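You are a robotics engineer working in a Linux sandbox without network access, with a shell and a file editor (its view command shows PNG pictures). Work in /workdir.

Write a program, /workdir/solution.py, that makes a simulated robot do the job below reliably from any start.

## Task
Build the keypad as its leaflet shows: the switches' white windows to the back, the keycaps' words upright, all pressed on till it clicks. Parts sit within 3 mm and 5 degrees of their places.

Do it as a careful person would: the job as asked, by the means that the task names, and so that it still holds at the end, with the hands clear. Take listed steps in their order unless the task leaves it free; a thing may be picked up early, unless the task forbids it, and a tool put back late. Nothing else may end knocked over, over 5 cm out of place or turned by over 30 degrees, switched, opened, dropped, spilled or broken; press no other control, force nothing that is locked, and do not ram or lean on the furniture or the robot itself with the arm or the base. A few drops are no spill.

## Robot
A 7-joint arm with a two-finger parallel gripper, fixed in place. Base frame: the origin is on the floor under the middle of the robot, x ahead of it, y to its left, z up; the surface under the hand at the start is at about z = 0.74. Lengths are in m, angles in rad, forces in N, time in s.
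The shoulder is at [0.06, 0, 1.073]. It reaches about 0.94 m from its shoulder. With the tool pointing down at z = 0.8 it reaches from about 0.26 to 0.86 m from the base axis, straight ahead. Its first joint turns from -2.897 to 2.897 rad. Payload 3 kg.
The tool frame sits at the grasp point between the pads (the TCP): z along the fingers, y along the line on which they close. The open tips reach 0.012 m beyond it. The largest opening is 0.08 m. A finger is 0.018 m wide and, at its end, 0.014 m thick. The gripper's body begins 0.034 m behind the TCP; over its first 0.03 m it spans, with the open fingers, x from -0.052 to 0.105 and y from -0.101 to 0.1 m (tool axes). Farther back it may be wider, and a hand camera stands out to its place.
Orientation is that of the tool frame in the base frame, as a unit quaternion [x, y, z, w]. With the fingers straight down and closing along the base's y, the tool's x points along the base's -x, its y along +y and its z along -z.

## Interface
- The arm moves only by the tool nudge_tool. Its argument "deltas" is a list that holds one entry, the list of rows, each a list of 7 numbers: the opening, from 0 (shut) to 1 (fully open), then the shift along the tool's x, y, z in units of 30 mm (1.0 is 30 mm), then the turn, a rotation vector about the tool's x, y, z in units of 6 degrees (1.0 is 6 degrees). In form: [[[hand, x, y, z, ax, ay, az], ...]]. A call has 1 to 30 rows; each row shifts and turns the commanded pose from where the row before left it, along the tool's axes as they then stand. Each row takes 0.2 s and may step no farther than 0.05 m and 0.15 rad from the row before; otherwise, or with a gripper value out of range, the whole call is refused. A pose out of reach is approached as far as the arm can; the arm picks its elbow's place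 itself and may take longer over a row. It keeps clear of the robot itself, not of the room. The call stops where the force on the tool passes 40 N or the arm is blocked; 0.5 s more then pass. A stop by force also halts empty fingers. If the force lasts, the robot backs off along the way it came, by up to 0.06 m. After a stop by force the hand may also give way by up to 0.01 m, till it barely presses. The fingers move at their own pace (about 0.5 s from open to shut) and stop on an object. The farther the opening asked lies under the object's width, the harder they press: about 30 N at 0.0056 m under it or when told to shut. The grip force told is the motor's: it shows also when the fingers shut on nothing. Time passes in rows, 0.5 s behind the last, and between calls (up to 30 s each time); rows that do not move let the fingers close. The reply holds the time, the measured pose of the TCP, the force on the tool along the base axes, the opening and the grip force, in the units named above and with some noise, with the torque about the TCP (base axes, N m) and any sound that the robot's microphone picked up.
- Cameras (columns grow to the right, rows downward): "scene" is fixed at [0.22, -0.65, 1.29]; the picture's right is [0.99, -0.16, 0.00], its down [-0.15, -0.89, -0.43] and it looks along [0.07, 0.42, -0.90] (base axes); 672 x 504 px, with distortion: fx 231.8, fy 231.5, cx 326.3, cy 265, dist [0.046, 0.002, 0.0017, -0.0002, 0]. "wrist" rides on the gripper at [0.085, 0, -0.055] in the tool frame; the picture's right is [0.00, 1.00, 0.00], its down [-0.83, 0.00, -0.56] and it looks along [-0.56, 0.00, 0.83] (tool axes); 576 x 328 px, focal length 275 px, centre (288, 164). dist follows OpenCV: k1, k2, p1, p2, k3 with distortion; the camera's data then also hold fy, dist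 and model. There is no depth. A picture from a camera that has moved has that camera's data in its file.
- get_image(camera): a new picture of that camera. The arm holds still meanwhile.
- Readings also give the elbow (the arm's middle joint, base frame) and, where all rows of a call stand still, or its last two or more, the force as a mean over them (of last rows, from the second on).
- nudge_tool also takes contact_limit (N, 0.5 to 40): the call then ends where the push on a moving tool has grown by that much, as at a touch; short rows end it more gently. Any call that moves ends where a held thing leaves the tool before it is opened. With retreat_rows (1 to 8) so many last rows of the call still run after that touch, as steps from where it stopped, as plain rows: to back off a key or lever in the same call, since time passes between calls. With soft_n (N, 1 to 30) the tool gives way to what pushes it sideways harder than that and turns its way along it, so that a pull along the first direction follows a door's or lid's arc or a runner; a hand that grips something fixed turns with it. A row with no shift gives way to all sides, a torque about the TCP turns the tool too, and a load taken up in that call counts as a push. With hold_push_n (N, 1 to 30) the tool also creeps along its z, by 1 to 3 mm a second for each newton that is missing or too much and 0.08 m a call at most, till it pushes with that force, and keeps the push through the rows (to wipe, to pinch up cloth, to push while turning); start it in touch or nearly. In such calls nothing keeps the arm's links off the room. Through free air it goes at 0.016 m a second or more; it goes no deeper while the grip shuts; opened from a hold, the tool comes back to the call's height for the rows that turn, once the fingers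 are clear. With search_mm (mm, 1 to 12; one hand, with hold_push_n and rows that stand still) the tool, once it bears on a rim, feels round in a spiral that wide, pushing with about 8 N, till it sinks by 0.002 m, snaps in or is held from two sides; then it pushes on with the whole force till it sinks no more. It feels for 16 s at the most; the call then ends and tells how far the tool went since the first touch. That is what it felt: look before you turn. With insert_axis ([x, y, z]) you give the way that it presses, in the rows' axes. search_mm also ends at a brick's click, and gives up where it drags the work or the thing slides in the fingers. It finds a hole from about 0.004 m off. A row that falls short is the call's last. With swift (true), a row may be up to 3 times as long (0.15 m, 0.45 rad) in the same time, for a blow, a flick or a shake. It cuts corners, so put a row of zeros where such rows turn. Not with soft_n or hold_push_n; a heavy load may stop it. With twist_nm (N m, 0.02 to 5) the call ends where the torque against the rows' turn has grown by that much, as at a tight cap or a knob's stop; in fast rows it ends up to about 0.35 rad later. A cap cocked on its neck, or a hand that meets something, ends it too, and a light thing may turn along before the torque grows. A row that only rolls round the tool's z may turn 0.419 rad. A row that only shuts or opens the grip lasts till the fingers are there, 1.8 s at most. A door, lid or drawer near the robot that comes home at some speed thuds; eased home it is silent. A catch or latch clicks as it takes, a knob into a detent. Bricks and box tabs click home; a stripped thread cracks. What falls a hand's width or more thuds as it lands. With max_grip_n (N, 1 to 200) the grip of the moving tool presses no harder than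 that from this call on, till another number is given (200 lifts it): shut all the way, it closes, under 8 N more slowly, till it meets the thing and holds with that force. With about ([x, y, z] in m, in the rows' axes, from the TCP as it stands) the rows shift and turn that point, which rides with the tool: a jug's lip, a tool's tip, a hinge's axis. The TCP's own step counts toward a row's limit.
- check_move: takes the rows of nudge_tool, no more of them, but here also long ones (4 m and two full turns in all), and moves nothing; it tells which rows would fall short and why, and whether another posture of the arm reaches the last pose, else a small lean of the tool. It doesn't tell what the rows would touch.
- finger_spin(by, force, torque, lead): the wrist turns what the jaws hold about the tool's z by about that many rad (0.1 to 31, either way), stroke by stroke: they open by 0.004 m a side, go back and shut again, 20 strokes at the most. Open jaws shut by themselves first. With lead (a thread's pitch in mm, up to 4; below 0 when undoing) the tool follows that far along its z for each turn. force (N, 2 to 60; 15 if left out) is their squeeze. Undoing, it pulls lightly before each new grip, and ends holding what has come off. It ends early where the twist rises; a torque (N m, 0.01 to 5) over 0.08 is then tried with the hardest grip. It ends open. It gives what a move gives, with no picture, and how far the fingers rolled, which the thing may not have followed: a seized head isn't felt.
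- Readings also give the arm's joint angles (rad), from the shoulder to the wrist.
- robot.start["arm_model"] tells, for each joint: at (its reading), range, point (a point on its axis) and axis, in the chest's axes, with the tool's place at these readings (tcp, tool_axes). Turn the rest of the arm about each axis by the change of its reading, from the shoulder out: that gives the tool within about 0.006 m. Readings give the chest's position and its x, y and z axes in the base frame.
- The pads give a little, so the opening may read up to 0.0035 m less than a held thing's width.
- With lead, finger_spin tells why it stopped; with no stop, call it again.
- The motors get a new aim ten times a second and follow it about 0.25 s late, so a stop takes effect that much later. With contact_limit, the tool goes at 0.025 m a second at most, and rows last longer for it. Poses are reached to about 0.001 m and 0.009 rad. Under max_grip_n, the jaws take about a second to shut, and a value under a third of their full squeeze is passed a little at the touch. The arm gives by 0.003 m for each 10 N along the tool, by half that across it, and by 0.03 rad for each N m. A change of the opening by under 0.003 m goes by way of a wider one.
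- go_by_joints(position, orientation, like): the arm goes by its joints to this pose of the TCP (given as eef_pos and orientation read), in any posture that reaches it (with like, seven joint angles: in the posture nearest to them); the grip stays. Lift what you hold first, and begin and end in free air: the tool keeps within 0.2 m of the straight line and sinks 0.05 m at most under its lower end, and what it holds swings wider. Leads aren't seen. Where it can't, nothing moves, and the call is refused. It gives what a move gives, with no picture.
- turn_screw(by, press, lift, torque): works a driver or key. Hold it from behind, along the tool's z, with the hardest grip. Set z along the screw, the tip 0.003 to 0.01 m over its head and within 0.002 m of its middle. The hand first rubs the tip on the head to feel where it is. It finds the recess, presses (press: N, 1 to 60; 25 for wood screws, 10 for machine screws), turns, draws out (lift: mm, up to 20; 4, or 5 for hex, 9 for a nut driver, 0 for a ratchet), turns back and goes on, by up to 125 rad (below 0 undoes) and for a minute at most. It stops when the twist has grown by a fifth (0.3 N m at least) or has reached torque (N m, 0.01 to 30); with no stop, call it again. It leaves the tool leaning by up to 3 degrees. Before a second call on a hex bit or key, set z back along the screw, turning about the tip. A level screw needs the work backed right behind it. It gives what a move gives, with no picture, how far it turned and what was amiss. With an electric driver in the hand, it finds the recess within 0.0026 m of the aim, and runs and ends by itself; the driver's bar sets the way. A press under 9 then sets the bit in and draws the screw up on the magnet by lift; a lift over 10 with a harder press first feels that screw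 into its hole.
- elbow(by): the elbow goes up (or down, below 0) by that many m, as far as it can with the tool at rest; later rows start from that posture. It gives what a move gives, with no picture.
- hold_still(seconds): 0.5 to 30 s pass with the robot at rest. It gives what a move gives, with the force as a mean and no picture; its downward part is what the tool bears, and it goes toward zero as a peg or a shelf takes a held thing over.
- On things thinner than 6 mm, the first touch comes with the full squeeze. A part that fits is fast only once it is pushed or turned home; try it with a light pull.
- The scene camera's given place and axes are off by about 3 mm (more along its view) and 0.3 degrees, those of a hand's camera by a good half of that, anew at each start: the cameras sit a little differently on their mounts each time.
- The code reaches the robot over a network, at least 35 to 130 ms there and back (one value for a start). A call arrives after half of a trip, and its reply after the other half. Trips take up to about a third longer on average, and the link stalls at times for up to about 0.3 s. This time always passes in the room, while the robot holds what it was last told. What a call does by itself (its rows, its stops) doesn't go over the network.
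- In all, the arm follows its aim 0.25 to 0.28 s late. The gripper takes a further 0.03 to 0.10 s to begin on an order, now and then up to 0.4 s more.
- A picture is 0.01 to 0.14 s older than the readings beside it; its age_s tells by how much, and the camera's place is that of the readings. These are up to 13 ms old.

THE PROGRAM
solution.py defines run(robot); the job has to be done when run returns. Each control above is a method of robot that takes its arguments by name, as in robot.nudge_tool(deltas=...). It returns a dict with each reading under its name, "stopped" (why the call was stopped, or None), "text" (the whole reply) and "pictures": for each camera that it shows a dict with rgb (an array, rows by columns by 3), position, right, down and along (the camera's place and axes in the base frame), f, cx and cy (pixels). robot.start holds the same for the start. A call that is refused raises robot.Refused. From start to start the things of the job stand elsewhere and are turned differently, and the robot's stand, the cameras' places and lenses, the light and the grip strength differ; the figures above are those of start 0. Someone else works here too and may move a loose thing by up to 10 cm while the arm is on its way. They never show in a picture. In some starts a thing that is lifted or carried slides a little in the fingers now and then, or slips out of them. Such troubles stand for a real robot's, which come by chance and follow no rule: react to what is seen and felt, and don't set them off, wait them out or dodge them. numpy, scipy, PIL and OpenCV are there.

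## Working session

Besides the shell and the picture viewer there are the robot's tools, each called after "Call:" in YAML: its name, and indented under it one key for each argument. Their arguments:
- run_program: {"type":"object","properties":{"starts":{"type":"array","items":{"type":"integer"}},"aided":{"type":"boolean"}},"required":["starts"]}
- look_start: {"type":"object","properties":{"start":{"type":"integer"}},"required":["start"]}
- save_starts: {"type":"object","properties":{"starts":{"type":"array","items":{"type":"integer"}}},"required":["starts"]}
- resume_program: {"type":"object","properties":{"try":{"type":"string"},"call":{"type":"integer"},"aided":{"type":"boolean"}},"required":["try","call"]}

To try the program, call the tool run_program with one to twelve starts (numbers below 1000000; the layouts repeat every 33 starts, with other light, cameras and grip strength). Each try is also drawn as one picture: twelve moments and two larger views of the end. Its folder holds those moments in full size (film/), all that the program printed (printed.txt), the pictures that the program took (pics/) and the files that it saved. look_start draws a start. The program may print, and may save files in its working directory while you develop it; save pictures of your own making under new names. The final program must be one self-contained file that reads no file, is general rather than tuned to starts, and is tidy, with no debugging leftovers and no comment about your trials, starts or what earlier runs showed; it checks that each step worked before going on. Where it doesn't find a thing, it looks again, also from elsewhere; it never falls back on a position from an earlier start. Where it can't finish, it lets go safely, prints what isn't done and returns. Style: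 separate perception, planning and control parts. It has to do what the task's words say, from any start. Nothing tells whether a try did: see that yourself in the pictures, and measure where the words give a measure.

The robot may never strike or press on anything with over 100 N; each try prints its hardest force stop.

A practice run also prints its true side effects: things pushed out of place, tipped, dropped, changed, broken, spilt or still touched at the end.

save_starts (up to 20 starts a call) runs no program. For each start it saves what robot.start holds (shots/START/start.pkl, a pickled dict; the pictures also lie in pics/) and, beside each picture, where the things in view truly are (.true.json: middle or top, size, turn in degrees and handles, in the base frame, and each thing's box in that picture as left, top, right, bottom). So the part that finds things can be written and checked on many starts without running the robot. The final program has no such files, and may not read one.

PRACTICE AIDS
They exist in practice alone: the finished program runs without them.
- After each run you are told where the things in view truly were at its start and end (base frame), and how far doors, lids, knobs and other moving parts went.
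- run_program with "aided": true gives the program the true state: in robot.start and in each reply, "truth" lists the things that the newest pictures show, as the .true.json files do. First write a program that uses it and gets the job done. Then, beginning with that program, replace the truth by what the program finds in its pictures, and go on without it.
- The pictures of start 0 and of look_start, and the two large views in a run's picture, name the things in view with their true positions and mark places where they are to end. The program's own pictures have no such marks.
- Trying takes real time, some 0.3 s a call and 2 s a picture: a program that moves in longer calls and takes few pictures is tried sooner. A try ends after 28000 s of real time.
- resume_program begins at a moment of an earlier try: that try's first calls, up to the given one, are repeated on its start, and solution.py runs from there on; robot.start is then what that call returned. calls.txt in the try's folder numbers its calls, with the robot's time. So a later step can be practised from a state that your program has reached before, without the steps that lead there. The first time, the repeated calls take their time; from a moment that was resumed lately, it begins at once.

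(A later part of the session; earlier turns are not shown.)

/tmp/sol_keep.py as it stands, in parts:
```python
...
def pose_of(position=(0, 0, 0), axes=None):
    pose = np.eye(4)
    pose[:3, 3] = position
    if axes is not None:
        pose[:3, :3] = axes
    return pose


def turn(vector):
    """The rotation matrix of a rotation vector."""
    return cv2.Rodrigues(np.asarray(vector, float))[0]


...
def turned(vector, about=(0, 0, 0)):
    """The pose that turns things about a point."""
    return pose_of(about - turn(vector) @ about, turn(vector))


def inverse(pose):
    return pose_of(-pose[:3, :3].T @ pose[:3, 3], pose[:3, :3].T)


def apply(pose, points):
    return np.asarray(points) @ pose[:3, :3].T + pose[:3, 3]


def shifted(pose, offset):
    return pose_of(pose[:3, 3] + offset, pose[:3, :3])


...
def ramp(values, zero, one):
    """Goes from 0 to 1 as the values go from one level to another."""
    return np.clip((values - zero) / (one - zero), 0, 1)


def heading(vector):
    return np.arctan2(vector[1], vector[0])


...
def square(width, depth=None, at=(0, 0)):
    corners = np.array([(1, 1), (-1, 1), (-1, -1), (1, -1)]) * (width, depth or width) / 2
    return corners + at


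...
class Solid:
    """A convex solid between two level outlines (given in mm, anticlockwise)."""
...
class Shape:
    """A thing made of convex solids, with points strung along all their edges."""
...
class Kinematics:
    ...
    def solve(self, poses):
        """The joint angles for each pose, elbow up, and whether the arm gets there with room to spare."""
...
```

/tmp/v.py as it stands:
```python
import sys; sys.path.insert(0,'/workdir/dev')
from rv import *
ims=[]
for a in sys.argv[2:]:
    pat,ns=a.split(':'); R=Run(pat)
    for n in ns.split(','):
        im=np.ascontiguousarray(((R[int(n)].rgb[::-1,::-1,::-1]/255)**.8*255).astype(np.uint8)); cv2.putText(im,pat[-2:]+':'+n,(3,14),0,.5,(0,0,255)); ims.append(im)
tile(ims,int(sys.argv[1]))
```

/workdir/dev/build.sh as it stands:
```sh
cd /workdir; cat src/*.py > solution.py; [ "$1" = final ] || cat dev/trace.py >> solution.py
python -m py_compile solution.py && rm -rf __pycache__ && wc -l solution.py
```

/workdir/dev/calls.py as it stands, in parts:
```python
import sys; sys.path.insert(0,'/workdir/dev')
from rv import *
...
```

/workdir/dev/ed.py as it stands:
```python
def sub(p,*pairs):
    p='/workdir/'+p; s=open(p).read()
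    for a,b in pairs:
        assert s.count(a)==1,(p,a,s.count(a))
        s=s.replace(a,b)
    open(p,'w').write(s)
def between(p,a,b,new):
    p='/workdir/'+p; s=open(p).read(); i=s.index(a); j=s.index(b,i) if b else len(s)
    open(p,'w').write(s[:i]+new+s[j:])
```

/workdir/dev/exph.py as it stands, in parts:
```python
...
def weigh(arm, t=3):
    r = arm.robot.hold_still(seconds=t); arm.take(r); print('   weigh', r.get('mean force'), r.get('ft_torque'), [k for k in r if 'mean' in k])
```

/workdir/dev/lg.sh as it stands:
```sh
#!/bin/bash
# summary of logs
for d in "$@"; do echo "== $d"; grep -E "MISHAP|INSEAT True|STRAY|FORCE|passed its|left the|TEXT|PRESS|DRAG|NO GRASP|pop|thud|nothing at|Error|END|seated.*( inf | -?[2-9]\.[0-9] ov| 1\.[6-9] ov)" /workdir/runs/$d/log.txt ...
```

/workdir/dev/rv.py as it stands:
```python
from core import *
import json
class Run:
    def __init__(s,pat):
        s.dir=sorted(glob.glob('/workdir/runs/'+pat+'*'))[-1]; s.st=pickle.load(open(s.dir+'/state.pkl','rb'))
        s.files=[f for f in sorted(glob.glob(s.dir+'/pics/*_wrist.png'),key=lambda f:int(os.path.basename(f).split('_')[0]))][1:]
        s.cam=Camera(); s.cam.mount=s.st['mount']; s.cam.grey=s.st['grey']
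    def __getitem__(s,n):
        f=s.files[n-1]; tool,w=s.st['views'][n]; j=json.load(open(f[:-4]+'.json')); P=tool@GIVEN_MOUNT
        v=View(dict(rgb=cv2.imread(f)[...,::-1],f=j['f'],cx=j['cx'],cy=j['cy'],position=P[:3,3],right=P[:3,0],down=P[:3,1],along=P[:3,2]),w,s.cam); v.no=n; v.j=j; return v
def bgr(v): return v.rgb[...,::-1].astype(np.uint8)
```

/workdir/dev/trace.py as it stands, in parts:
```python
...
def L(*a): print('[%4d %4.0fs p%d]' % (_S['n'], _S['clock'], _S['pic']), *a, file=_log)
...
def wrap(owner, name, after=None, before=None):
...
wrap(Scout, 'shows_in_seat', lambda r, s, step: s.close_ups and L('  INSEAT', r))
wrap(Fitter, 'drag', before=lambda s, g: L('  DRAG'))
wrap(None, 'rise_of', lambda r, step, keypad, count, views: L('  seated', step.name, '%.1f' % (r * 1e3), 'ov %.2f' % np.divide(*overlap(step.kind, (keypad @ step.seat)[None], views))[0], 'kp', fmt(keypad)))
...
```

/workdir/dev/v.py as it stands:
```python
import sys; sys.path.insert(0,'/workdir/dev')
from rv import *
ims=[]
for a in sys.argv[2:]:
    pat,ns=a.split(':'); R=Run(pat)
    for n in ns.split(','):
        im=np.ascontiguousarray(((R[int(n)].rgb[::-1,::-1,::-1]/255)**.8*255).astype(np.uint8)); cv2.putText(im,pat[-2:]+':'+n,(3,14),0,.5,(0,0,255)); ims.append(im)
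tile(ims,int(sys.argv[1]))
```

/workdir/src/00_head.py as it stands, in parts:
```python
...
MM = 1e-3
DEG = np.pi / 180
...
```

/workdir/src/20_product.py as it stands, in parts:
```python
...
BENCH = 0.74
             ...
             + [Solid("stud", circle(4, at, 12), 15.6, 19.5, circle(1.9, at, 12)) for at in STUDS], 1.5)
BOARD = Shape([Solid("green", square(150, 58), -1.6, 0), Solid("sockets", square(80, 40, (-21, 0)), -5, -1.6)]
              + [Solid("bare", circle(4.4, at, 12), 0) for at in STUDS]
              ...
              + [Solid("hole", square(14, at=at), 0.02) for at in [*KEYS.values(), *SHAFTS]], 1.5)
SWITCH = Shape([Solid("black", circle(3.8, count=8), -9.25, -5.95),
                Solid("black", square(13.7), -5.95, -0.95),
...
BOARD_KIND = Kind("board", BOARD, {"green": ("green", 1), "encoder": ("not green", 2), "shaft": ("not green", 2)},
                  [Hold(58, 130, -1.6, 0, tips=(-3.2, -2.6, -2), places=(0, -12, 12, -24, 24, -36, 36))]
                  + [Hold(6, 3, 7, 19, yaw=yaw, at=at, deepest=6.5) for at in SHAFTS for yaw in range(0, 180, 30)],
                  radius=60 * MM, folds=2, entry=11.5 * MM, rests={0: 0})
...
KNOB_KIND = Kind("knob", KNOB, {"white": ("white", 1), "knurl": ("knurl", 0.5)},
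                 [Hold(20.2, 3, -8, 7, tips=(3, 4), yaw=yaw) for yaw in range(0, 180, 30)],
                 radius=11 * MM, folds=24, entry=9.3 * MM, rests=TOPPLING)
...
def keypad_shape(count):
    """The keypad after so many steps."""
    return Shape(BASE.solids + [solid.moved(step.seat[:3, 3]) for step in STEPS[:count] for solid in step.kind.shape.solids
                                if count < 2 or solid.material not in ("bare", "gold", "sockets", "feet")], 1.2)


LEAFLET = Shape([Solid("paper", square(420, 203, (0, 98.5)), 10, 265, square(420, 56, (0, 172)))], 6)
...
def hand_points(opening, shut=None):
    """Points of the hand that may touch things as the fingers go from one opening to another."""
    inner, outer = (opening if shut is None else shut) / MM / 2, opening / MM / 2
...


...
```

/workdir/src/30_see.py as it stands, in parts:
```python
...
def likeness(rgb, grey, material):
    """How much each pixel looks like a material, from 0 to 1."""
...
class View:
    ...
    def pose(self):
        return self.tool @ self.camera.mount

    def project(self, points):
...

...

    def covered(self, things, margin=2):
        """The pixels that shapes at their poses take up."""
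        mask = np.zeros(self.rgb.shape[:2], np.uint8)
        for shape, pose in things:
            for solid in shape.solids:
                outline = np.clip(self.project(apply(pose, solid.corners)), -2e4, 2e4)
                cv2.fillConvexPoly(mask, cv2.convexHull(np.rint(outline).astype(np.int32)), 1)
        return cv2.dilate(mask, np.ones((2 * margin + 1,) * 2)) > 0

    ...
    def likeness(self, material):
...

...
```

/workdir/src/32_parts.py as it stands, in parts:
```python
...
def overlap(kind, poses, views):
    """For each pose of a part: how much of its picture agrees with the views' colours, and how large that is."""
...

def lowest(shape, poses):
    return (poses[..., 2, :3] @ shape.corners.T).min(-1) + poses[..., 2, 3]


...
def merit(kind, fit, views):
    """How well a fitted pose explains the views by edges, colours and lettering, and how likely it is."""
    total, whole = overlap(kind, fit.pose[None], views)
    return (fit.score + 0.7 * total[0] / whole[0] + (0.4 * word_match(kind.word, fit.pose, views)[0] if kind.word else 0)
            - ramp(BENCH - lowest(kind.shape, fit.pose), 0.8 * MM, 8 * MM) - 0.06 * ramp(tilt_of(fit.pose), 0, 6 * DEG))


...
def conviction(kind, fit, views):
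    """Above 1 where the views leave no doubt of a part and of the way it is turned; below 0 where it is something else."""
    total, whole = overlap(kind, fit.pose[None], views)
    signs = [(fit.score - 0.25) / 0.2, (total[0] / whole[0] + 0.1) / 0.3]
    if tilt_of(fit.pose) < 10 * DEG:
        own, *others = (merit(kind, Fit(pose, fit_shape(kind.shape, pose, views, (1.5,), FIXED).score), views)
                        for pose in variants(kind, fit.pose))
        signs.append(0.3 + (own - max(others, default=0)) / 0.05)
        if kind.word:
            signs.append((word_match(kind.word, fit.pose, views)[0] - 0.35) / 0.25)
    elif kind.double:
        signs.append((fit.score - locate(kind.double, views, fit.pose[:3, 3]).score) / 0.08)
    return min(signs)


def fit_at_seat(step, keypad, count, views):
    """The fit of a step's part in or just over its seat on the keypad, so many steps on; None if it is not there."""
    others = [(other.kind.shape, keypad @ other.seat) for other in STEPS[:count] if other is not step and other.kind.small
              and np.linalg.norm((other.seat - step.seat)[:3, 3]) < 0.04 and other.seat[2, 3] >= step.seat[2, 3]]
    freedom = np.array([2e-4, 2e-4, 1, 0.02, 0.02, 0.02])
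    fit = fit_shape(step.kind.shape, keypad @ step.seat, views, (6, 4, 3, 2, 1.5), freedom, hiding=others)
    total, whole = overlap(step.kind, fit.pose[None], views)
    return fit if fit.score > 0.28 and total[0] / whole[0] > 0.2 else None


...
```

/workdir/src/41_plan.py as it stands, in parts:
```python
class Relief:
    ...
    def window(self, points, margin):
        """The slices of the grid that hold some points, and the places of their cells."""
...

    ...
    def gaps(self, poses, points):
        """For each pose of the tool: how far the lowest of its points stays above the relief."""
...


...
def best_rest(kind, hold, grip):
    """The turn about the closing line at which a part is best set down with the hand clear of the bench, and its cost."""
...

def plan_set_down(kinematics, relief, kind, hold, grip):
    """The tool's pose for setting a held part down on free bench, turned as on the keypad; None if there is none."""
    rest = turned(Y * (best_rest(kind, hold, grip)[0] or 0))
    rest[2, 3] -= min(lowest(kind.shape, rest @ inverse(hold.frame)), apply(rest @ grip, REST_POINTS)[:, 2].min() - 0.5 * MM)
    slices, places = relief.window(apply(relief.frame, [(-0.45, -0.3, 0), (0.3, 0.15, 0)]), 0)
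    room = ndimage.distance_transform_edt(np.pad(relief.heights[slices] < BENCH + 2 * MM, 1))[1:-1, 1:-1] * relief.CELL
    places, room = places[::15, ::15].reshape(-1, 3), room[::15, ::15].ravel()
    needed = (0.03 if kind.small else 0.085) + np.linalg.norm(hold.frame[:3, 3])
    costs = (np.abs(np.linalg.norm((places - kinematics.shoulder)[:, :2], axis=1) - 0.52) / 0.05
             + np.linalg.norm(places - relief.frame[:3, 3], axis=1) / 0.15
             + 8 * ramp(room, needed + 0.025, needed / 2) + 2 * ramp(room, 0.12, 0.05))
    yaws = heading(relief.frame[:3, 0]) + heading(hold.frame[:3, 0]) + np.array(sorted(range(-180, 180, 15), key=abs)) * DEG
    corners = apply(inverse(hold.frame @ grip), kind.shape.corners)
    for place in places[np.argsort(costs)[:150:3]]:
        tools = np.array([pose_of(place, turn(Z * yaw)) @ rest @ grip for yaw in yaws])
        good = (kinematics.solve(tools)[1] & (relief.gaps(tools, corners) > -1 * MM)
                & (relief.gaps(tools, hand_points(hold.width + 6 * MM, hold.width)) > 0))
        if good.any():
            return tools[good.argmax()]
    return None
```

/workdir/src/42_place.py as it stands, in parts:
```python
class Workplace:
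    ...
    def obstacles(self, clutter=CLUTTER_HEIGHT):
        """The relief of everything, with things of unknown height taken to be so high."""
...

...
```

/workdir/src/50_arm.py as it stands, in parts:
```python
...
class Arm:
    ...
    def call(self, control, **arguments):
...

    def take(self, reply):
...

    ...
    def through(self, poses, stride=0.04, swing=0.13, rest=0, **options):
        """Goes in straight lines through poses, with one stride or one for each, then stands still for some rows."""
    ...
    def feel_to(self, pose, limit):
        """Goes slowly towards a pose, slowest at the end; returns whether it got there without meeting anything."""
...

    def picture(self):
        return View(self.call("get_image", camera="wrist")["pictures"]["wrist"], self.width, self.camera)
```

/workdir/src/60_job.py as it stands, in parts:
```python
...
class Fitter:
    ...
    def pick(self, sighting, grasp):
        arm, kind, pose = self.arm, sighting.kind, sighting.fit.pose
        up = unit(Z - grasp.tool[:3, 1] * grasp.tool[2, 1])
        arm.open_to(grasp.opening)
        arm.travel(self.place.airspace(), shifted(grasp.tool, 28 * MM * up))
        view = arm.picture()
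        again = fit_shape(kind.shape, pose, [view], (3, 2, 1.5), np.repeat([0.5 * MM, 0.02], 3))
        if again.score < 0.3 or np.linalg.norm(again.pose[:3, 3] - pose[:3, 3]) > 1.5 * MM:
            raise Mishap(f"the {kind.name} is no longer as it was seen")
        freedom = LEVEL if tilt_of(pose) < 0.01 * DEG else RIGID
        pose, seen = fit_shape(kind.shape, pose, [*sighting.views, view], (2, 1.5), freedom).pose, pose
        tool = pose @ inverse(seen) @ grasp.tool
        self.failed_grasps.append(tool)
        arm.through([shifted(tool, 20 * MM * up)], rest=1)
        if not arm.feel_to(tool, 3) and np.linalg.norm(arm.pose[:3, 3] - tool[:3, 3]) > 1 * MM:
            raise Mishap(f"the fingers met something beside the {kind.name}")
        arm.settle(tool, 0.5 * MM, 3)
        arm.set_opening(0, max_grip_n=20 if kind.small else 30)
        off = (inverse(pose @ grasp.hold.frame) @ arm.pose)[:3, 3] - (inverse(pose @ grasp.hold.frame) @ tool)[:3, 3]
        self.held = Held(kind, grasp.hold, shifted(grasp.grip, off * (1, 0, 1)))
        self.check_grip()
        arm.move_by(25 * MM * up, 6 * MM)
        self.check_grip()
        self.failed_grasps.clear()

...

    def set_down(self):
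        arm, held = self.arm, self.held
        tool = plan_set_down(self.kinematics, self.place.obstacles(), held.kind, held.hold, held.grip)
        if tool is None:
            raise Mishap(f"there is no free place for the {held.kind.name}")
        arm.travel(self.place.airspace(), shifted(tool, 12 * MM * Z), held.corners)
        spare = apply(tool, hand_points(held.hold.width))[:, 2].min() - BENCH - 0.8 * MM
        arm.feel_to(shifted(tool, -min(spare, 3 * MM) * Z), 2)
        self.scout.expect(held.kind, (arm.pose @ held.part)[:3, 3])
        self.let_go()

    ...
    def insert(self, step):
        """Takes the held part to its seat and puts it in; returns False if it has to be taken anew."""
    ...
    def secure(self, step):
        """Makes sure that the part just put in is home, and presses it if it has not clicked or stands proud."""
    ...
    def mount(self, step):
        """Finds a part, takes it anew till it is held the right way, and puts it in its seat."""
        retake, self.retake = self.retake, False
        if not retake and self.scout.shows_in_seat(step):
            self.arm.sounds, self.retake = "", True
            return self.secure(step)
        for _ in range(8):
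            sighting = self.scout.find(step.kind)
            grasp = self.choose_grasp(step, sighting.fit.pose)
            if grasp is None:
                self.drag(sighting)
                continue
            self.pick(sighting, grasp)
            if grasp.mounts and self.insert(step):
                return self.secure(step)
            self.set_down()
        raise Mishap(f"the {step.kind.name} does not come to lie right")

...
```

View /tmp/a.png

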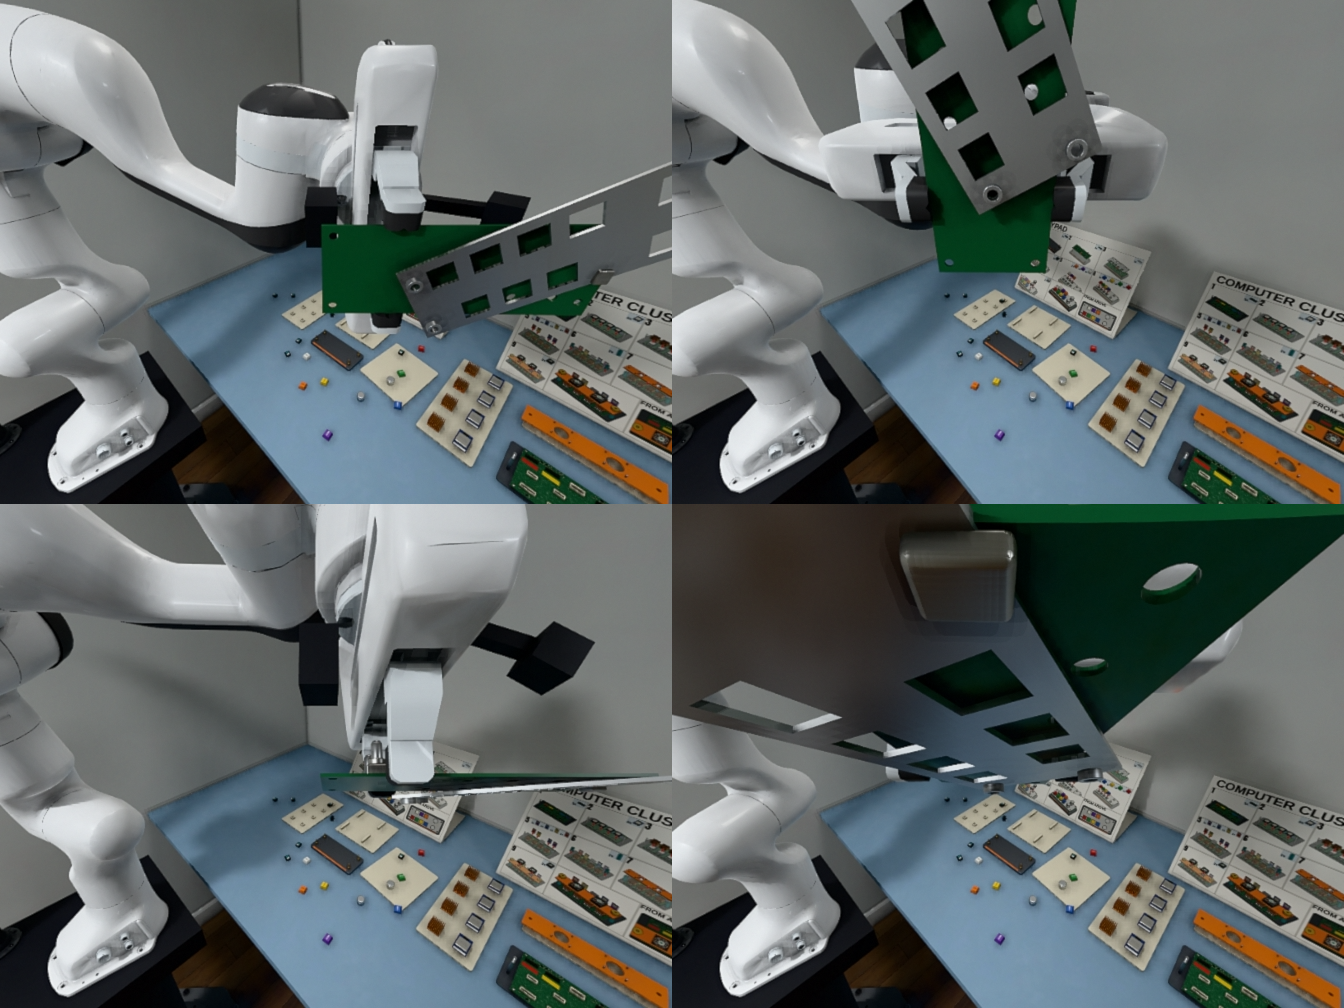

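```bash
cd /workdir/dev; cat > /tmp/e.py <<'E'
import sys; sys.path.insert(0,'/workdir/dev')
from ed import *
sub('src/20_product.py',('Solid("sockets", square(80, 40, (-21, 0)), -5, -1.6)]','Solid("socket", square(7.5, 9, (-71, 0)), -4.8, -1.6)]'),
 ('("bare", "gold", "sockets", "feet")','("bare", "gold", "socket", "feet")'),
 ("""SWITCH = Shape(""","""BOARD_WEIGHT, PLATE_WEIGHT = 0.22, 0.45               # in N
SOCKET_END = np.array([-75, 0, -1.6]) * MM            # the board's edge under which its socket stands out
SWITCH = Shape("""))
between('src/41_plan.py','def plan_set_down(',None,'''def prising(hold, grip, share=1.0):
    """The tool's move, in its own frame, that levers a held board up about the end with the socket."""
    return inverse(hold.frame @ grip) @ turned(-Y * share * 32 * DEG, SOCKET_END) @ hold.frame @ grip


def plan_set_down(kinematics, relief, kind, hold, grip, prise=False):
    """The tool's pose for setting a held part down on free bench, turned as on the keypad; None if there is none."""
    hand = hand_points(hold.width + 6 * MM, hold.width)
    rest = turned(Y * (best_rest(kind, hold, grip)[0] or 0)) @ inverse(hold.frame) @ pose_of(-SOCKET_END * prise / 2)
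    rest[2, 3] -= min(lowest(kind.shape, rest), apply(rest @ hold.frame @ grip, hand)[:, 2].min() - 0.5 * MM)
    rest[:2, 3] -= inverse(hold.frame)[:2, 3] * (not kind.small)
    slices, places = relief.window(apply(relief.frame, [(-0.45, -0.3, 0), (0.3, 0.15, 0)]), 0)
    room = ndimage.distance_transform_edt(np.pad(relief.heights[slices] < BENCH + 2 * MM, 1))[1:-1, 1:-1] * relief.CELL
    places, room = places[::15, ::15].reshape(-1, 3), room[::15, ::15].ravel()
    needed = 0.03 if kind.small else 0.14 if prise else 0.1
    costs = (np.abs(np.linalg.norm((places - kinematics.shoulder)[:, :2], axis=1) - 0.52) / 0.05
             + np.linalg.norm(places - relief.frame[:3, 3], axis=1) / 0.15
             + 8 * ramp(room, needed + 0.025, needed / 2) + 2 * ramp(room, 0.12, 0.05))
    yaws = heading(relief.frame[:3, 0]) + heading(hold.frame[:3, 0]) + np.array(sorted(range(-180, 180, 15), key=abs)) * DEG
    corners = apply(inverse(hold.frame @ grip), kind.shape.corners)
    for place in places[np.argsort(costs)[:150:3]]:
        tools = np.array([pose_of(place, turn(Z * yaw)) @ rest @ hold.frame @ grip for yaw in yaws])
        good = relief.gaps(tools, corners) > -1 * MM
        for poses in [tools, tools @ prising(hold, grip)][:1 + prise]:
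            good &= kinematics.solve(poses)[1] & (relief.gaps(poses, hand) > 0)
        if good.any():
            return tools[good.argmax()]
    return None
''')
sub('src/50_arm.py',("""    def picture(self):""","""    def weigh(self):
        self.take(self.call("hold_still", seconds=10))
        return -self.force[2]

    def picture(self):"""))
sub('src/60_job.py',("""    def set_down(self):
        arm, held = self.arm, self.held
        tool = plan_set_down(self.kinematics, self.place.obstacles(), held.kind, held.hold, held.grip)""",
"""    def set_down(self, prise=False):
        \"\"\"Lays the held part on free bench; a board can then be prised off a plate in which its socket has caught.\"\"\"
        arm, held = self.arm, self.held
        tool = plan_set_down(self.kinematics, self.place.obstacles(), held.kind, held.hold, held.grip, prise)"""),
("""        arm.feel_to(shifted(tool, -min(spare, 3 * MM) * Z), 2)
""","""        arm.feel_to(shifted(tool, (2 * MM if prise else -min(spare, 3 * MM)) * Z), 2)
        if prise:
            levers = [arm.aim @ prising(held.hold, held.grip, share) for share in np.linspace(0, 1, 9)]
            arm.through(levers + [shifted(pose, 6 * MM * Z) for pose in levers[::-1]], swing=0.04)
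"""),
("""            if grasp.mounts and self.insert(step):
                return self.secure(step)
            self.set_down()
""","""            caught = step.kind is BOARD_KIND and self.arm.weigh() > BOARD_WEIGHT + PLATE_WEIGHT / 2
            if grasp.mounts and not caught and self.insert(step):
                return self.secure(step)
            self.set_down(prise=caught)
"""),
("""        if again.score < 0.3 or np.linalg.norm(again.pose[:3, 3] - pose[:3, 3]) > 1.5 * MM:
""","""        if again.score + share_shown(kind, again.pose, [view]) / 2 < 0.4 or np.linalg.norm(again.pose[:3, 3] - pose[:3, 3]) > 2.5 * MM:
"""))
sub('src/32_parts.py',("""def lowest(shape""","""def share_shown(kind, pose, views):
    \"\"\"The overlap of one pose, from -1 to 1.\"\"\"
    total, whole = overlap(kind, pose[None], views)
    return total[0] / whole[0]


def lowest(shape"""),
("""    total, whole = overlap(kind, fit.pose[None], views)
    return (fit.score + 0.7 * total[0] / whole[0] + (0.4""","""    return (fit.score + 0.7 * share_shown(kind, fit.pose, views) + (0.4"""),
("""    total, whole = overlap(kind, fit.pose[None], views)
    signs = [(fit.score - 0.25) / 0.2, (total[0] / whole[0] + 0.1) / 0.3]""","""    signs = [(fit.score - 0.25) / 0.2, (share_shown(kind, fit.pose, views) + 0.1) / 0.3]"""),
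("""    total, whole = overlap(step.kind, fit.pose[None], views)
    return fit if fit.score > 0.28 and total[0] / whole[0] > 0.2 else None""","""    return fit if fit.score > 0.28 and share_shown(step.kind, fit.pose, views) > 0.2 else None"""))
sub('dev/trace.py',("wrap(Fitter, 'drag',","""wrap(Arm, 'weigh', lambda r, s: L('  WEIGHT %.2f' % r))
def _share(r, *a):
    import sys
    if sys._getframe(2).f_code.co_name == 'pick': L('  share %.2f' % r)
wrap(None, 'share_shown', _share)
wrap(Fitter, 'drag',"""))
sub('dev/lg.sh',("MISHAP|INSEAT","MISHAP|WEIGHT|INSEAT"))
E
python /tmp/e.py; cd ..; grep -n "def locate" -A8 src/32_parts.py | grep -n lowest; sed -n '/STEP back knob/,$p' runs/036_start71/log.txt | grep -v "fit follow\|survey\|INSEAT\|fit_at_seat\|STEP" | cut -c1-190 | sed 's/ q \[.*//' | head -48
```

```text
4:164-    tumbled[:, 2, 3] += np.maximum(BENCH - lowest(kind.shape, tumbled), 0)
6:166-    level[:, 2, 3] -= lowest(kind.shape, level)
[ 715 1340s p157]   nothing at [762.45 395.92 756.  ]
[ 719 1351s p159]   seen knob [158, 159] [887.1 114.3 757.6] yaw 141.1 tilt 102.7 edge 0.39 ov 0.17  belief 0.70
[ 722 1361s p160]   seen knob [158, 159, 160] [888.6 114.  754.7] yaw 115.3 tilt 159.5 edge 0.43 ov 0.27  belief 0.90
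[ 724 1369s p161]   seen knob [158, 159, 160, 161] [888.4 115.9 759.3] yaw -135.1 tilt 91.7 edge 0.37 ov 0.25  belief 0.58
[ 724 1369s p161]   nothing at [906.87 123.55 746.  ]
[ 728 1382s p163]   seen knob [162, 163] [843.9  76.2 762.9] yaw 119.1 tilt 53.2 edge 0.38 ov 0.52  belief 0.65
[ 730 1388s p164]   seen knob [162, 163, 164] [835.7  67.7 753.5] yaw -42.8 tilt 108.9 edge 0.44 ov 0.32  belief 0.96
[ 732 1393s p165]   seen knob [162, 163, 164, 165] [836.2  66.4 757.5] yaw 91.8 tilt 153.4 edge 0.39 ov 0.25  belief 0.68
[ 732 1393s p165]   grasp rest -108 hold 3 r 0.778 twist 177 lean 4 pitch 156 askew 0 open 7.0 tip [-1.22  2.24]
[ 734 1399s p166]   fit pick [166] score 0.41 moved [-0.22 -0.74 -0.6  -1.1  -1.33 -0.19]
[ 734 1399s p166]   fit pick [162, 163, 164, 165, 166] score 0.34 moved [ 0.01  0.13 -0.22 -2.46  0.56  4.89]
[ 736 1402s p166]    stopped stopped in row 8: the force on the tool changed by as much as was asked; the commanded pose now lies on the ro [0.8353, 0.0667, 0.7738] [-0.4, -0.2, 1.3]
[ 737 1404s p166]    stopped stopped in row 4: the force on the tool changed by as much as was asked; the commanded pose now lies on the ro [0.8355, 0.0667, 0.7738] [-0.3, -0.3, 1.8]
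[ 737 1404s p166] MISHAP the fingers met something beside the knob [0.8355, 0.0667, 0.7738] w 0.0268
[ 758 1445s p175]   seen knob [173, 174, 175] [556.1 412.7 751.1] yaw -130.8 tilt 58.0 edge 0.46 ov 0.21  belief 1.04
[ 758 1445s p175]   STRAY lead [-56.2   40.    -6.01] found
[ 758 1445s p175]   NO GRASP
[ 758 1445s p175]   NO GRASP
[ 758 1445s p175]   DRAG
[ 758 1445s p175] MISHAP the fingers cannot get at the knob [0.5609, 0.427, 0.8132] w 0.08
[ 778 1490s p184]   nothing at [762.45 395.92 756.  ]
[ 782 1501s p186]   seen knob [185, 186] [885.  111.8 760.7] yaw 163.3 tilt 89.9 edge 0.28 ov 0.17  belief 0.17
[ 785 1510s p187]   seen knob [185, 186, 187] [889.7 113.7 753.9] yaw 147.3 tilt 159.2 edge 0.44 ov 0.26  belief 0.95
[ 787 1518s p188]   seen knob [185, 186, 187, 188] [890.2 114.6 758.9] yaw -137.3 tilt 92.6 edge 0.38 ov 0.25  belief 0.66
[ 787 1518s p188]   grasp rest -42 hold 3 r 0.840 twist -56 lean 22 pitch 72 askew 0 open 7.0 tip [-0.07 -9.99]
[ 789 1526s p189]   fit pick [189] score 0.33 moved [-0.    0.37 -0.39  1.79 -0.41  0.12]
[ 789 1526s p189]   fit pick [185, 186, 187, 188, 189] score 0.35 moved [-0.03 -0.13 -0.03 -0.36 -0.19 -2.44]
[ 791 1531s p189]    stopped stopped in row 12: the force on the tool changed by as much as was asked; the commanded pose now lies on the r [0.8933, 0.1089, 0.7739] [-0.2, 0.1, 0.4]
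[ 792 1532s p189]    stopped stopped in row 5: the force on the tool changed by as much as was asked; the commanded pose now lies on the ro [0.8934, 0.1089, 0.7738] [-0.3, 0.3, 1.6]
[ 792 1532s p189] MISHAP the fingers met something beside the knob [0.8934, 0.1089, 0.7738] w 0.027
[ 812 1569s p198]   seen knob [196, 197, 198] [555.9 412.3 755.7] yaw -136.5 tilt 78.0 edge 0.30 ov 0.25  belief 0.24
[ 814 1577s p199]   seen knob [196, 197, 198, 199] [548.8 419.2 754.1] yaw -173.9 tilt 160.0 edge 0.61 ov 0.13  belief 0.77
[ 816 1584s p200]   seen knob [196, 197, 198, 199, 200] [547.2 420.2 752.8] yaw -12.9 tilt 0.0 edge 0.32 ov 0.06  belief 0.34
[ 816 1584s p200]   nothing at [564.96 424.55 746.  ]
[ 816 1584s p200]   STRAY lead [-55.1   40.    -6.01] not found
[ 820 1599s p201]   nothing at [762.45 395.92 756.  ]
[ 825 1612s p203]   seen knob [202, 203] [889.8 113.7 757.7] yaw 36.5 tilt 141.0 edge 0.38 ov 0.15  belief 0.64
[ 828 1622s p204]   seen knob [202, 203, 204] [889.2 115.5 757.7] yaw -140.3 tilt 81.2 edge 0.38 ov 0.35  belief 0.65
[ 830 1628s p205]   seen knob [202, 203, 204, 205] [889.2 115.4 757.4] yaw -145.7 tilt 82.4 edge 0.33 ov 0.33  belief 0.42
[ 830 1628s p205]   nothing at [906.87 123.55 746.  ]
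[ 834 1641s p207]   seen knob [206, 207] [844.3  75.8 762.6] yaw 151.1 tilt 53.1 edge 0.41 ov 0.55  belief 0.80
[ 836 1647s p208]   seen knob [206, 207, 208] [835.8  67.4 753.8] yaw -44.9 tilt 108.8 edge 0.42 ov 0.33  belief 0.87
[ 838 1652s p209]   seen knob [206, 207, 208, 209] [835.7  67.5 753.8] yaw -46.2 tilt 108.8 edge 0.39 ov 0.31  belief 0.71
[ 838 1652s p209]   grasp rest -90 hold 3 r 0.769 twist 39 lean 7 pitch 102 askew 0 open 4.0 tip [-1.91 12.17]
[ 840 1661s p210]   fit pick [210] score 0.23 moved [-0.59 -0.08  0.33  1.8   1.41  0.03]
[ 840 1661s p210] MISHAP the knob is no longer as it was seen [0.8267, 0.0581, 0.7887] w 0.0239
[ 861 1699s p219]   seen knob [217, 218, 219] [535.4 396.5 777.2] yaw 18.2 tilt 0.0 edge 0.19 ov -0.07  belief -0.32
[ 861 1699s p219]   nothing at [504.16 409.22 746.  ]
```

```bash
cd /workdir/dev; python v.py 2 036_start71:157,201,163,175; grep -n "seen knob" ../runs/03[56]*/log.txt | grep -v start71 | awk '{print $(NF-8),$(NF-6),$(NF-5),$(NF-4),$(NF-3),$(NF-2),$(NF-1),$NF}' | sort -k2 -n | awk '{printf "%s | ", $0} NR%3==0{print ""}' | head -30
```

```text
-1.5 0.0 edge 0.56 ov 0.76 belief 1.55 | -10.4 0.0 edge 0.68 ov 0.78 belief 2.16 | -10.9 0.0 edge 0.58 ov 0.80 belief 1.63 | 
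-105.6 0.0 edge 0.68 ov 0.76 belief 2.16 | -106.4 0.0 edge 0.69 ov 0.79 belief 2.20 | -117.2 0.0 edge 0.58 ov 0.80 belief 1.63 | 
-142.5 0.0 edge 0.56 ov 0.79 belief 1.56 | -2.8 0.0 edge 0.53 ov 0.83 belief 1.39 | -29.9 0.0 edge 0.72 ov 0.77 belief 2.33 | 
-36.6 0.0 edge 0.54 ov 0.78 belief 1.43 | -4.3 0.0 edge 0.57 ov 0.81 belief 1.59 | -5.3 0.0 edge 0.56 ov 0.85 belief 1.57 | 
-6.6 0.0 edge 0.57 ov 0.74 belief 1.60 | -7.2 0.0 edge 0.62 ov 0.79 belief 1.86 | -7.2 0.0 edge 0.64 ov 0.77 belief 1.93 | 
-7.4 0.0 edge 0.69 ov 0.79 belief 2.22 | -7.8 0.0 edge 0.75 ov 0.82 belief 2.52 | -96.1 0.0 edge 0.56 ov 0.77 belief 1.57 | 
0.6 0.0 edge 0.53 ov 0.79 belief 1.38 | 118.5 0.0 edge 0.64 ov 0.79 belief 1.96 | 13.7 0.0 edge 0.63 ov 0.85 belief 1.89 | 
146.0 0.0 edge 0.71 ov 0.79 belief 2.31 | 2.9 0.0 edge 0.55 ov 0.85 belief 1.52 | 4.3 0.0 edge 0.70 ov 0.77 belief 2.25 | 
5.9 0.0 edge 0.51 ov 0.81 belief 1.28 | 6.4 0.0 edge 0.55 ov 0.83 belief 1.48 | 9.9 0.0 edge 0.49 ov 0.52 belief 1.19 | 
```

View /tmp/a.png

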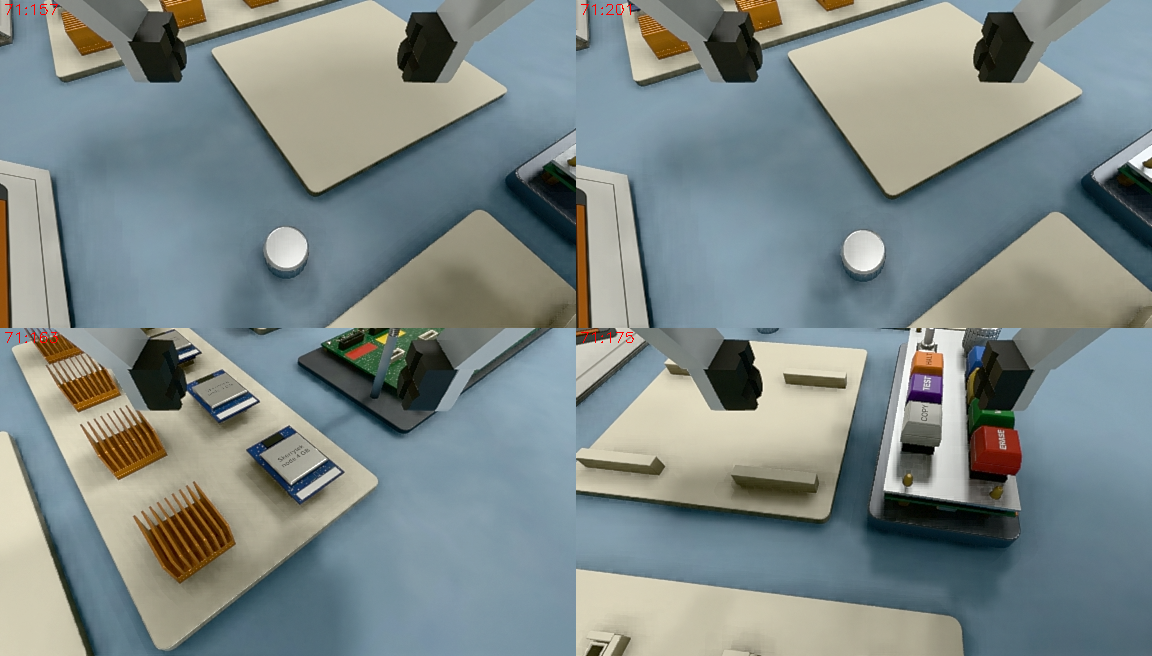

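```bash
cd /workdir/dev; cat core.py | head -20; cat > /tmp/t.py <<'E'
import sys; sys.path.insert(0,'/workdir/dev')
from rv import *
R=Run('036_start71'); v=R[157]; lead=np.array([.76245,.39592,.756])
print(v.covered([(LEAFLET,R.st['leaflet'])]).mean(), v.covered([(keypad_shape(17),R.st['keypad'])]).mean())
print(apply(inverse(v.pose),apply(R.st['leaflet'],LEAFLET.corners)))
px=v.project(lead[None])[0].astype(int); print(px, v.likeness('white')[px[1]-3:px[1]+3,px[0]].round(2), v.rgb[px[1],px[0]], v.covered([(LEAFLET,R.st['leaflet'])])[px[1],px[0]])
E
python /tmp/t.py
```

```text
import glob,pickle,sys,time,os
for _f in sorted(glob.glob('/workdir/src/*.py')): exec(compile(open(_f).read(),_f,'exec'))
np.set_printoptions(suppress=True,linewidth=200,precision=2)
def draw(v,shape,pose,sc=4,pad=12,gamma=0.7,hiding=(),text=None):
    e=expected_edges(shape,pose,v,hiding)
    c=v.project(apply(pose,shape.corners)); lo=np.clip(c.min(0)-pad,0,[570,320]).astype(int); hi=np.clip(c.max(0)+pad,lo+4,[576,328]).astype(int)
    im=cv2.resize(((v.rgb[lo[1]:hi[1],lo[0]:hi[0],::-1]/255)**gamma*255).astype(np.uint8),None,fx=sc,fy=sc,interpolation=cv2.INTER_CUBIC)
    for p in (e.pixels-lo+.5)*sc-.5: cv2.circle(im,(int(p[0]*16),int(p[1]*16)),12,(0,0,255),-1,cv2.LINE_AA,4)
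    if text: cv2.putText(im,text,(2,12),0,0.45,(255,0,255),1)
    return im
def tile(ims,cols,out='/tmp/a.png',cell=None):
    if cell: ims=[cv2.resize(i,None,fx=min(cell[0]/i.shape[1],cell[1]/i.shape[0]),fy=min(cell[0]/i.shape[1],cell[1]/i.shape[0]),interpolation=cv2.INTER_AREA) for i in ims]
    H=max(i.shape[0] for i in ims); W=max(i.shape[1] for i in ims); g=np.zeros(((len(ims)+cols-1)//cols*H,cols*W,3),np.uint8)
    for k,i in enumerate(ims): g[k//cols*H:k//cols*H+i.shape[0],k%cols*W:k%cols*W+i.shape[1]]=i
    cv2.imwrite(out,g)
def fmt(p): return '%s yaw %.1f tilt %.1f'%(p[:3,3]*1e3,heading(p[:3,0])/DEG,tilt_of(p)/DEG)
def look_pose(target,dist,yaw,pitch):
    R=tool_down(yaw*DEG)@turn(Y*(pitch-55.8)*DEG)
    return pose_of(np.array(target)-R@(CAMERA_AXIS*dist+GIVEN_MOUNT[:3,3]),R)

0.7230373475609756 0.017726329607046072
[[ 0.31 -0.08  0.09]
 [ 0.1  -0.38 -0.11]
 [-0.08 -0.3  -0.05]
 [ 0.13  0.    0.15]
 [ 0.31  0.06 -0.12]
 [ 0.09 -0.24 -0.32]
 [ 0.05 -0.22 -0.3 ]
 [ 0.26  0.08 -0.1 ]]
[285  79] [1. 1. 1. 1. 1. 1.] [214. 214. 210.] True
```

```bash
cd /workdir/dev; cat > /tmp/e.py <<'E'
import sys; sys.path.insert(0,'/workdir/dev')
from ed import *
sub('src/30_see.py',("""    def covered(self, things, margin=2):""","""    def outline(self, corners):
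        \"\"\"The pixels round what lies before the camera of a convex body.\"\"\"
        depths = apply(inverse(self.pose), corners)[:, 2] - 0.01
        ahead, behind = np.nonzero(np.outer(depths > 0, depths < 0))
        cuts = corners[ahead] + (corners[behind] - corners[ahead]) * (depths[ahead] / (depths[ahead] - depths[behind]))[:, None]
        return np.rint(self.project(np.vstack([corners[depths > 0], cuts]))).astype(np.int32)

    def covered(self, things, margin=2):"""),
("""                outline = np.clip(self.project(apply(pose, solid.corners)), -2e4, 2e4)
                cv2.fillConvexPoly(mask, cv2.convexHull(np.rint(outline).astype(np.int32)), 1)
""","""                outline = self.outline(apply(pose, solid.corners))
                if len(outline):
                    cv2.fillConvexPoly(mask, cv2.convexHull(outline), 1)
"""))
sub('src/32_parts.py',("""    elif kind.double:""","""    elif kind is KNOB_KIND:
        signs.append((fit.score - 0.37) / 0.17)
    elif kind.double:"""))
E
python /tmp/e.py; python /tmp/t.py | head -1; cd ..; for r in 58 68 84; do echo == $r; grep -B3 -E "MISHAP" runs/036_start$r/log.txt | grep -v "fit follow\|survey\|INSEAT\|fit_at_seat\|STEP\|^--" | cut -c1-230 | head -14; done
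```

```text
0.05574610433604336 0.017726329607046072
== 58
[  99  172s p31]   fit pick [29, 30, 31] score 0.87 moved [-0.1  -0.11  0.   -0.56  0.   -0.  ]
[ 104  180s p31]   picked w 56.9 off [-0.51  0.   -0.53]
[ 105  184s p31]    stopped stopped in row 17: the held thing left the tool; the commanded pose is now the measured one [0.4859, 0.2389, 0.8086] [-1.9, 2.0, 1.3]
[ 105  184s p31] MISHAP the arm was stopped on its way [0.4859, 0.2389, 0.8086] w 0.0293 q [0.468, 0.34, 0.045, 2.442, 0.265, 0.332, 1.607]
[ 134  238s p42]   fit pick [40, 41, 42] score 0.91 moved [ 0.1  -0.06  0.09 -0.27  0.08 -0.  ]
[ 139  246s p42]   picked w 57.2 off [0.21 0.   0.3 ]
[ 140  248s p42]    stopped stopped in row 9: the held thing left the tool; the commanded pose is now the measured one [0.5057, 0.096, 0.846] [0.5, -0.9, 0.7]
[ 140  248s p42] MISHAP the arm was stopped on its way [0.5057, 0.096, 0.846] w 0.0177 q [0.428, 0.175, -0.201, 2.56, 0.033, 0.391, 1.613]
[ 298  544s p79]   fit pick [77, 78, 79] score 0.76 moved [-0.06 -0.02  0.14 -0.41 -3.38 -0.15]
[ 305  554s p79]   picked w 14.8 off [-0.44  0.    0.37]
[ 306  557s p79]    stopped stopped in row 11: the held thing left the tool; the commanded pose is now the measured one [0.5159, 0.2739, 0.8286] [-0.4, -0.1, 1.3]
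[ 306  557s p79] MISHAP the arm was stopped on its way [0.5159, 0.2739, 0.8286] w 0.0009 q [0.054, 0.433, 0.445, 2.239, -0.108, 0.574, -1.682]
== 68
[  40   79s p19]   grasp rest 0 hold 2 r 0.686 twist -7 lean 2 pitch 0 askew 0 open 7.0 tip [0. 7.]
[  42   86s p20]   fit pick [20] score 0.76 moved [-0.13  0.32  0.09 -0.13 -0.12 -0.  ]
[  42   86s p20]   fit pick [18, 19, 20] score 0.76 moved [-0.1   0.08 -0.06 -0.15 -0.11  0.02]
[  48   94s p20] MISHAP the fingers do not hold the board as they should [0.3552, -0.619, 0.7757] w 0.008 q [-1.154, 0.822, 0.03, 1.644, -0.012, 0.649, 0.119]
== 84
[  56  108s p21]   fit pick [19, 20, 21] score 0.74 moved [ 0.01 -0.08  0.11  0.06 -0.12 -0.06]
[  58  111s p21]    stopped stopped in row 5: the force on the tool changed by as much as was asked; the commanded pose now lies on the ro [0.3842, 0.2907, 0.7673] [-1.2, -1.0, 0.7]
[  59  112s p21]    stopped stopped in row 3: the force on the tool changed by as much as was asked; the commanded pose now lies on the ro [0.3836, 0.292, 0.7663] [-0.1, 0.2, 0.3]
[  59  112s p21] MISHAP the fingers met something beside the board [0.3836, 0.292, 0.7663] w 0.0652 q [0.243, 0.429, 0.372, 2.538, -0.56, 0.244, -1.229]
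[  86  161s p32]   fit pick [30, 31, 32] score 0.76 moved [ 0.06  0.11 -0.07  0.12 -0.07 -0.  ]
[  88  164s p32]    stopped stopped in row 3: the force on the tool changed by as much as was asked; the commanded pose now lies on the ro [0.3938, 0.2826, 0.7684] [-0.8, -0.1, 0.9]
[  89  165s p32]    stopped stopped in row 2: the force on the tool changed by as much as was asked; the commanded pose now lies on the ro [0.3938, 0.2827, 0.7682] [-0.5, -0.1, 1.6]
[  89  165s p32] MISHAP the fingers met something beside the board [0.3938, 0.2827, 0.7682] w 0.065 q [0.609, 0.382, 0.077, 2.564, -0.021, 0.199, 1.487]
```

```bash
cd /workdir; sed -n '/STEP board/,/STEP plate/p' runs/036_start68/log.txt | grep -E "seen|grasp|picked|stopped|FORCE|MISHAP|let go" | cut -c1-215 | sed 's/ q \[.*//; s/the commanded pose.*\[\(.*\)\] \[/[\1] [/' | head -20; grep "passed its\|40 N" runs/036_start68/log.txt | cut -c1-200; echo; sed -n '/STEP board/,/STEP plate/p' runs/036_start84/log.txt | grep -E "seen|grasp|picked" | cut -c1-200 | head; cd dev; python v.py 2 036_start68:18,20 036_start84:21,32
```

```text
[  40   79s p19]   seen board [18, 19] [ 362.  -667.5  758. ] yaw 78.7 tilt 1.6 edge 0.79 ov 0.88  belief 2.72
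[  40   79s p19]   grasp rest 0 hold 2 r 0.686 twist -7 lean 2 pitch 0 askew 0 open 7.0 tip [0. 7.]
[  48   94s p20] MISHAP the fingers do not hold the board as they should [0.3552, -0.619, 0.7757] w 0.008
[  49   96s p20]   let go [ 355.2 -619.1  775.7] yaw 108.6 tilt 178.2 F [ 0.11  0.13 -0.01]
[  71  132s p30]   seen board [29, 30] [ 362.4 -666.8  758.4] yaw 77.8 tilt 1.5 edge 0.79 ov 0.86  belief 2.70
[  71  132s p30]   grasp rest 0 hold 3 r 0.685 twist 202 lean 2 pitch 0 askew 0 open 7.0 tip [0. 7.]
[  79  154s p31]   picked w 7.9 off [ 0.39  0.   -0.06]
[  82  168s p31]    stopped stopped in row 11: the force on the tool changed by as much as was asked; [0.4061, -0.1795, 0.7619] [-0.7, 0.2, 0.2]
[  83  169s p31]    stopped stopped in row 2: the force on the tool changed by as much as was asked; [0.4064, -0.179, 0.7619] [-0.6, 0.6, 0.3]
[  83  169s p31]   let go [ 406.4 -179.   761.9] yaw 104.5 tilt 179.8 F [-0.6  0.6  0.3]
[  89  179s p33]   seen board [32, 33] [ 426.8 -135.2  743.7] yaw -135.4 tilt 1.4 edge 0.78 ov 0.71  belief 2.65
[  89  179s p33]   grasp MOUNTS hold 0 r 0.391 twist 65 lean 1 pitch 0 askew 0 open 7.0 tip [ 0.  -2.6]
[  98  199s p34]   picked w 57.0 off [-0.65  0.    0.06]
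[ 121  230s p35]   let go [ 285.8 -506.6  771.7] yaw -135.0 tilt 179.9 F [-0.94  2.09  7.69]
[ 403  754s p95]    stopped stopped in row 1: the force on the tool passed its limit at 40 N (the readings are from after the stop); the c [0.2764, -0.4915, 0.7793] [-0.5, 0.1, -0.2]
[ 467  874s p107]    SEARCH [0.2601, -0.5079, 0.7802] [0.7, -0.5, -0.5] the tool went since the first touch: [0.0008, 0.0019, -0.0047] | heard: snap | stops so far: 1, the hardest at 40 N | stopped in

[  35   63s p17]   seen board [16, 17] [651.6 479.3 757.3] yaw -56.3 tilt 1.2 edge 0.67 ov 0.85  belief 2.12
[  35   63s p17]   grasp rest 0 hold 3 r 0.774 twist -32 lean 1 pitch 0 askew 0 open 7.0 tip [ 0. 10.]
[  44   80s p18]   picked w 5.0 off [-0.35  0.   -0.42]
[  53   97s p20]   seen board [19, 20] [393.  282.9 743.1] yaw -44.9 tilt 1.6 edge 0.76 ov 0.84  belief 2.57
[  53   97s p20]   grasp MOUNTS hold 0 r 0.436 twist 93 lean 2 pitch 0 askew 0 open 7.0 tip [-12.   -2.6]
[  84  155s p31]   seen board [30, 31] [393.1 282.7 743.1] yaw -45.0 tilt 1.5 edge 0.77 ov 0.86  belief 2.60
[  84  155s p31]   grasp MOUNTS hold 0 r 0.437 twist -85 lean 1 pitch 0 askew 0 open 7.0 tip [ 0. -2.]
[ 111  204s p42]   seen board [41, 42] [393.1 282.6 743. ] yaw -45.0 tilt 1.4 edge 0.75 ov 0.83  belief 2.49
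[ 111  204s p42]   grasp MOUNTS hold 0 r 0.435 twist -88 lean 1 pitch 0 askew 0 open 7.0 tip [-24.   -2.6]
[ 120  221s p43]   picked w 57.0 off [-0.66  0.    0.31]
```

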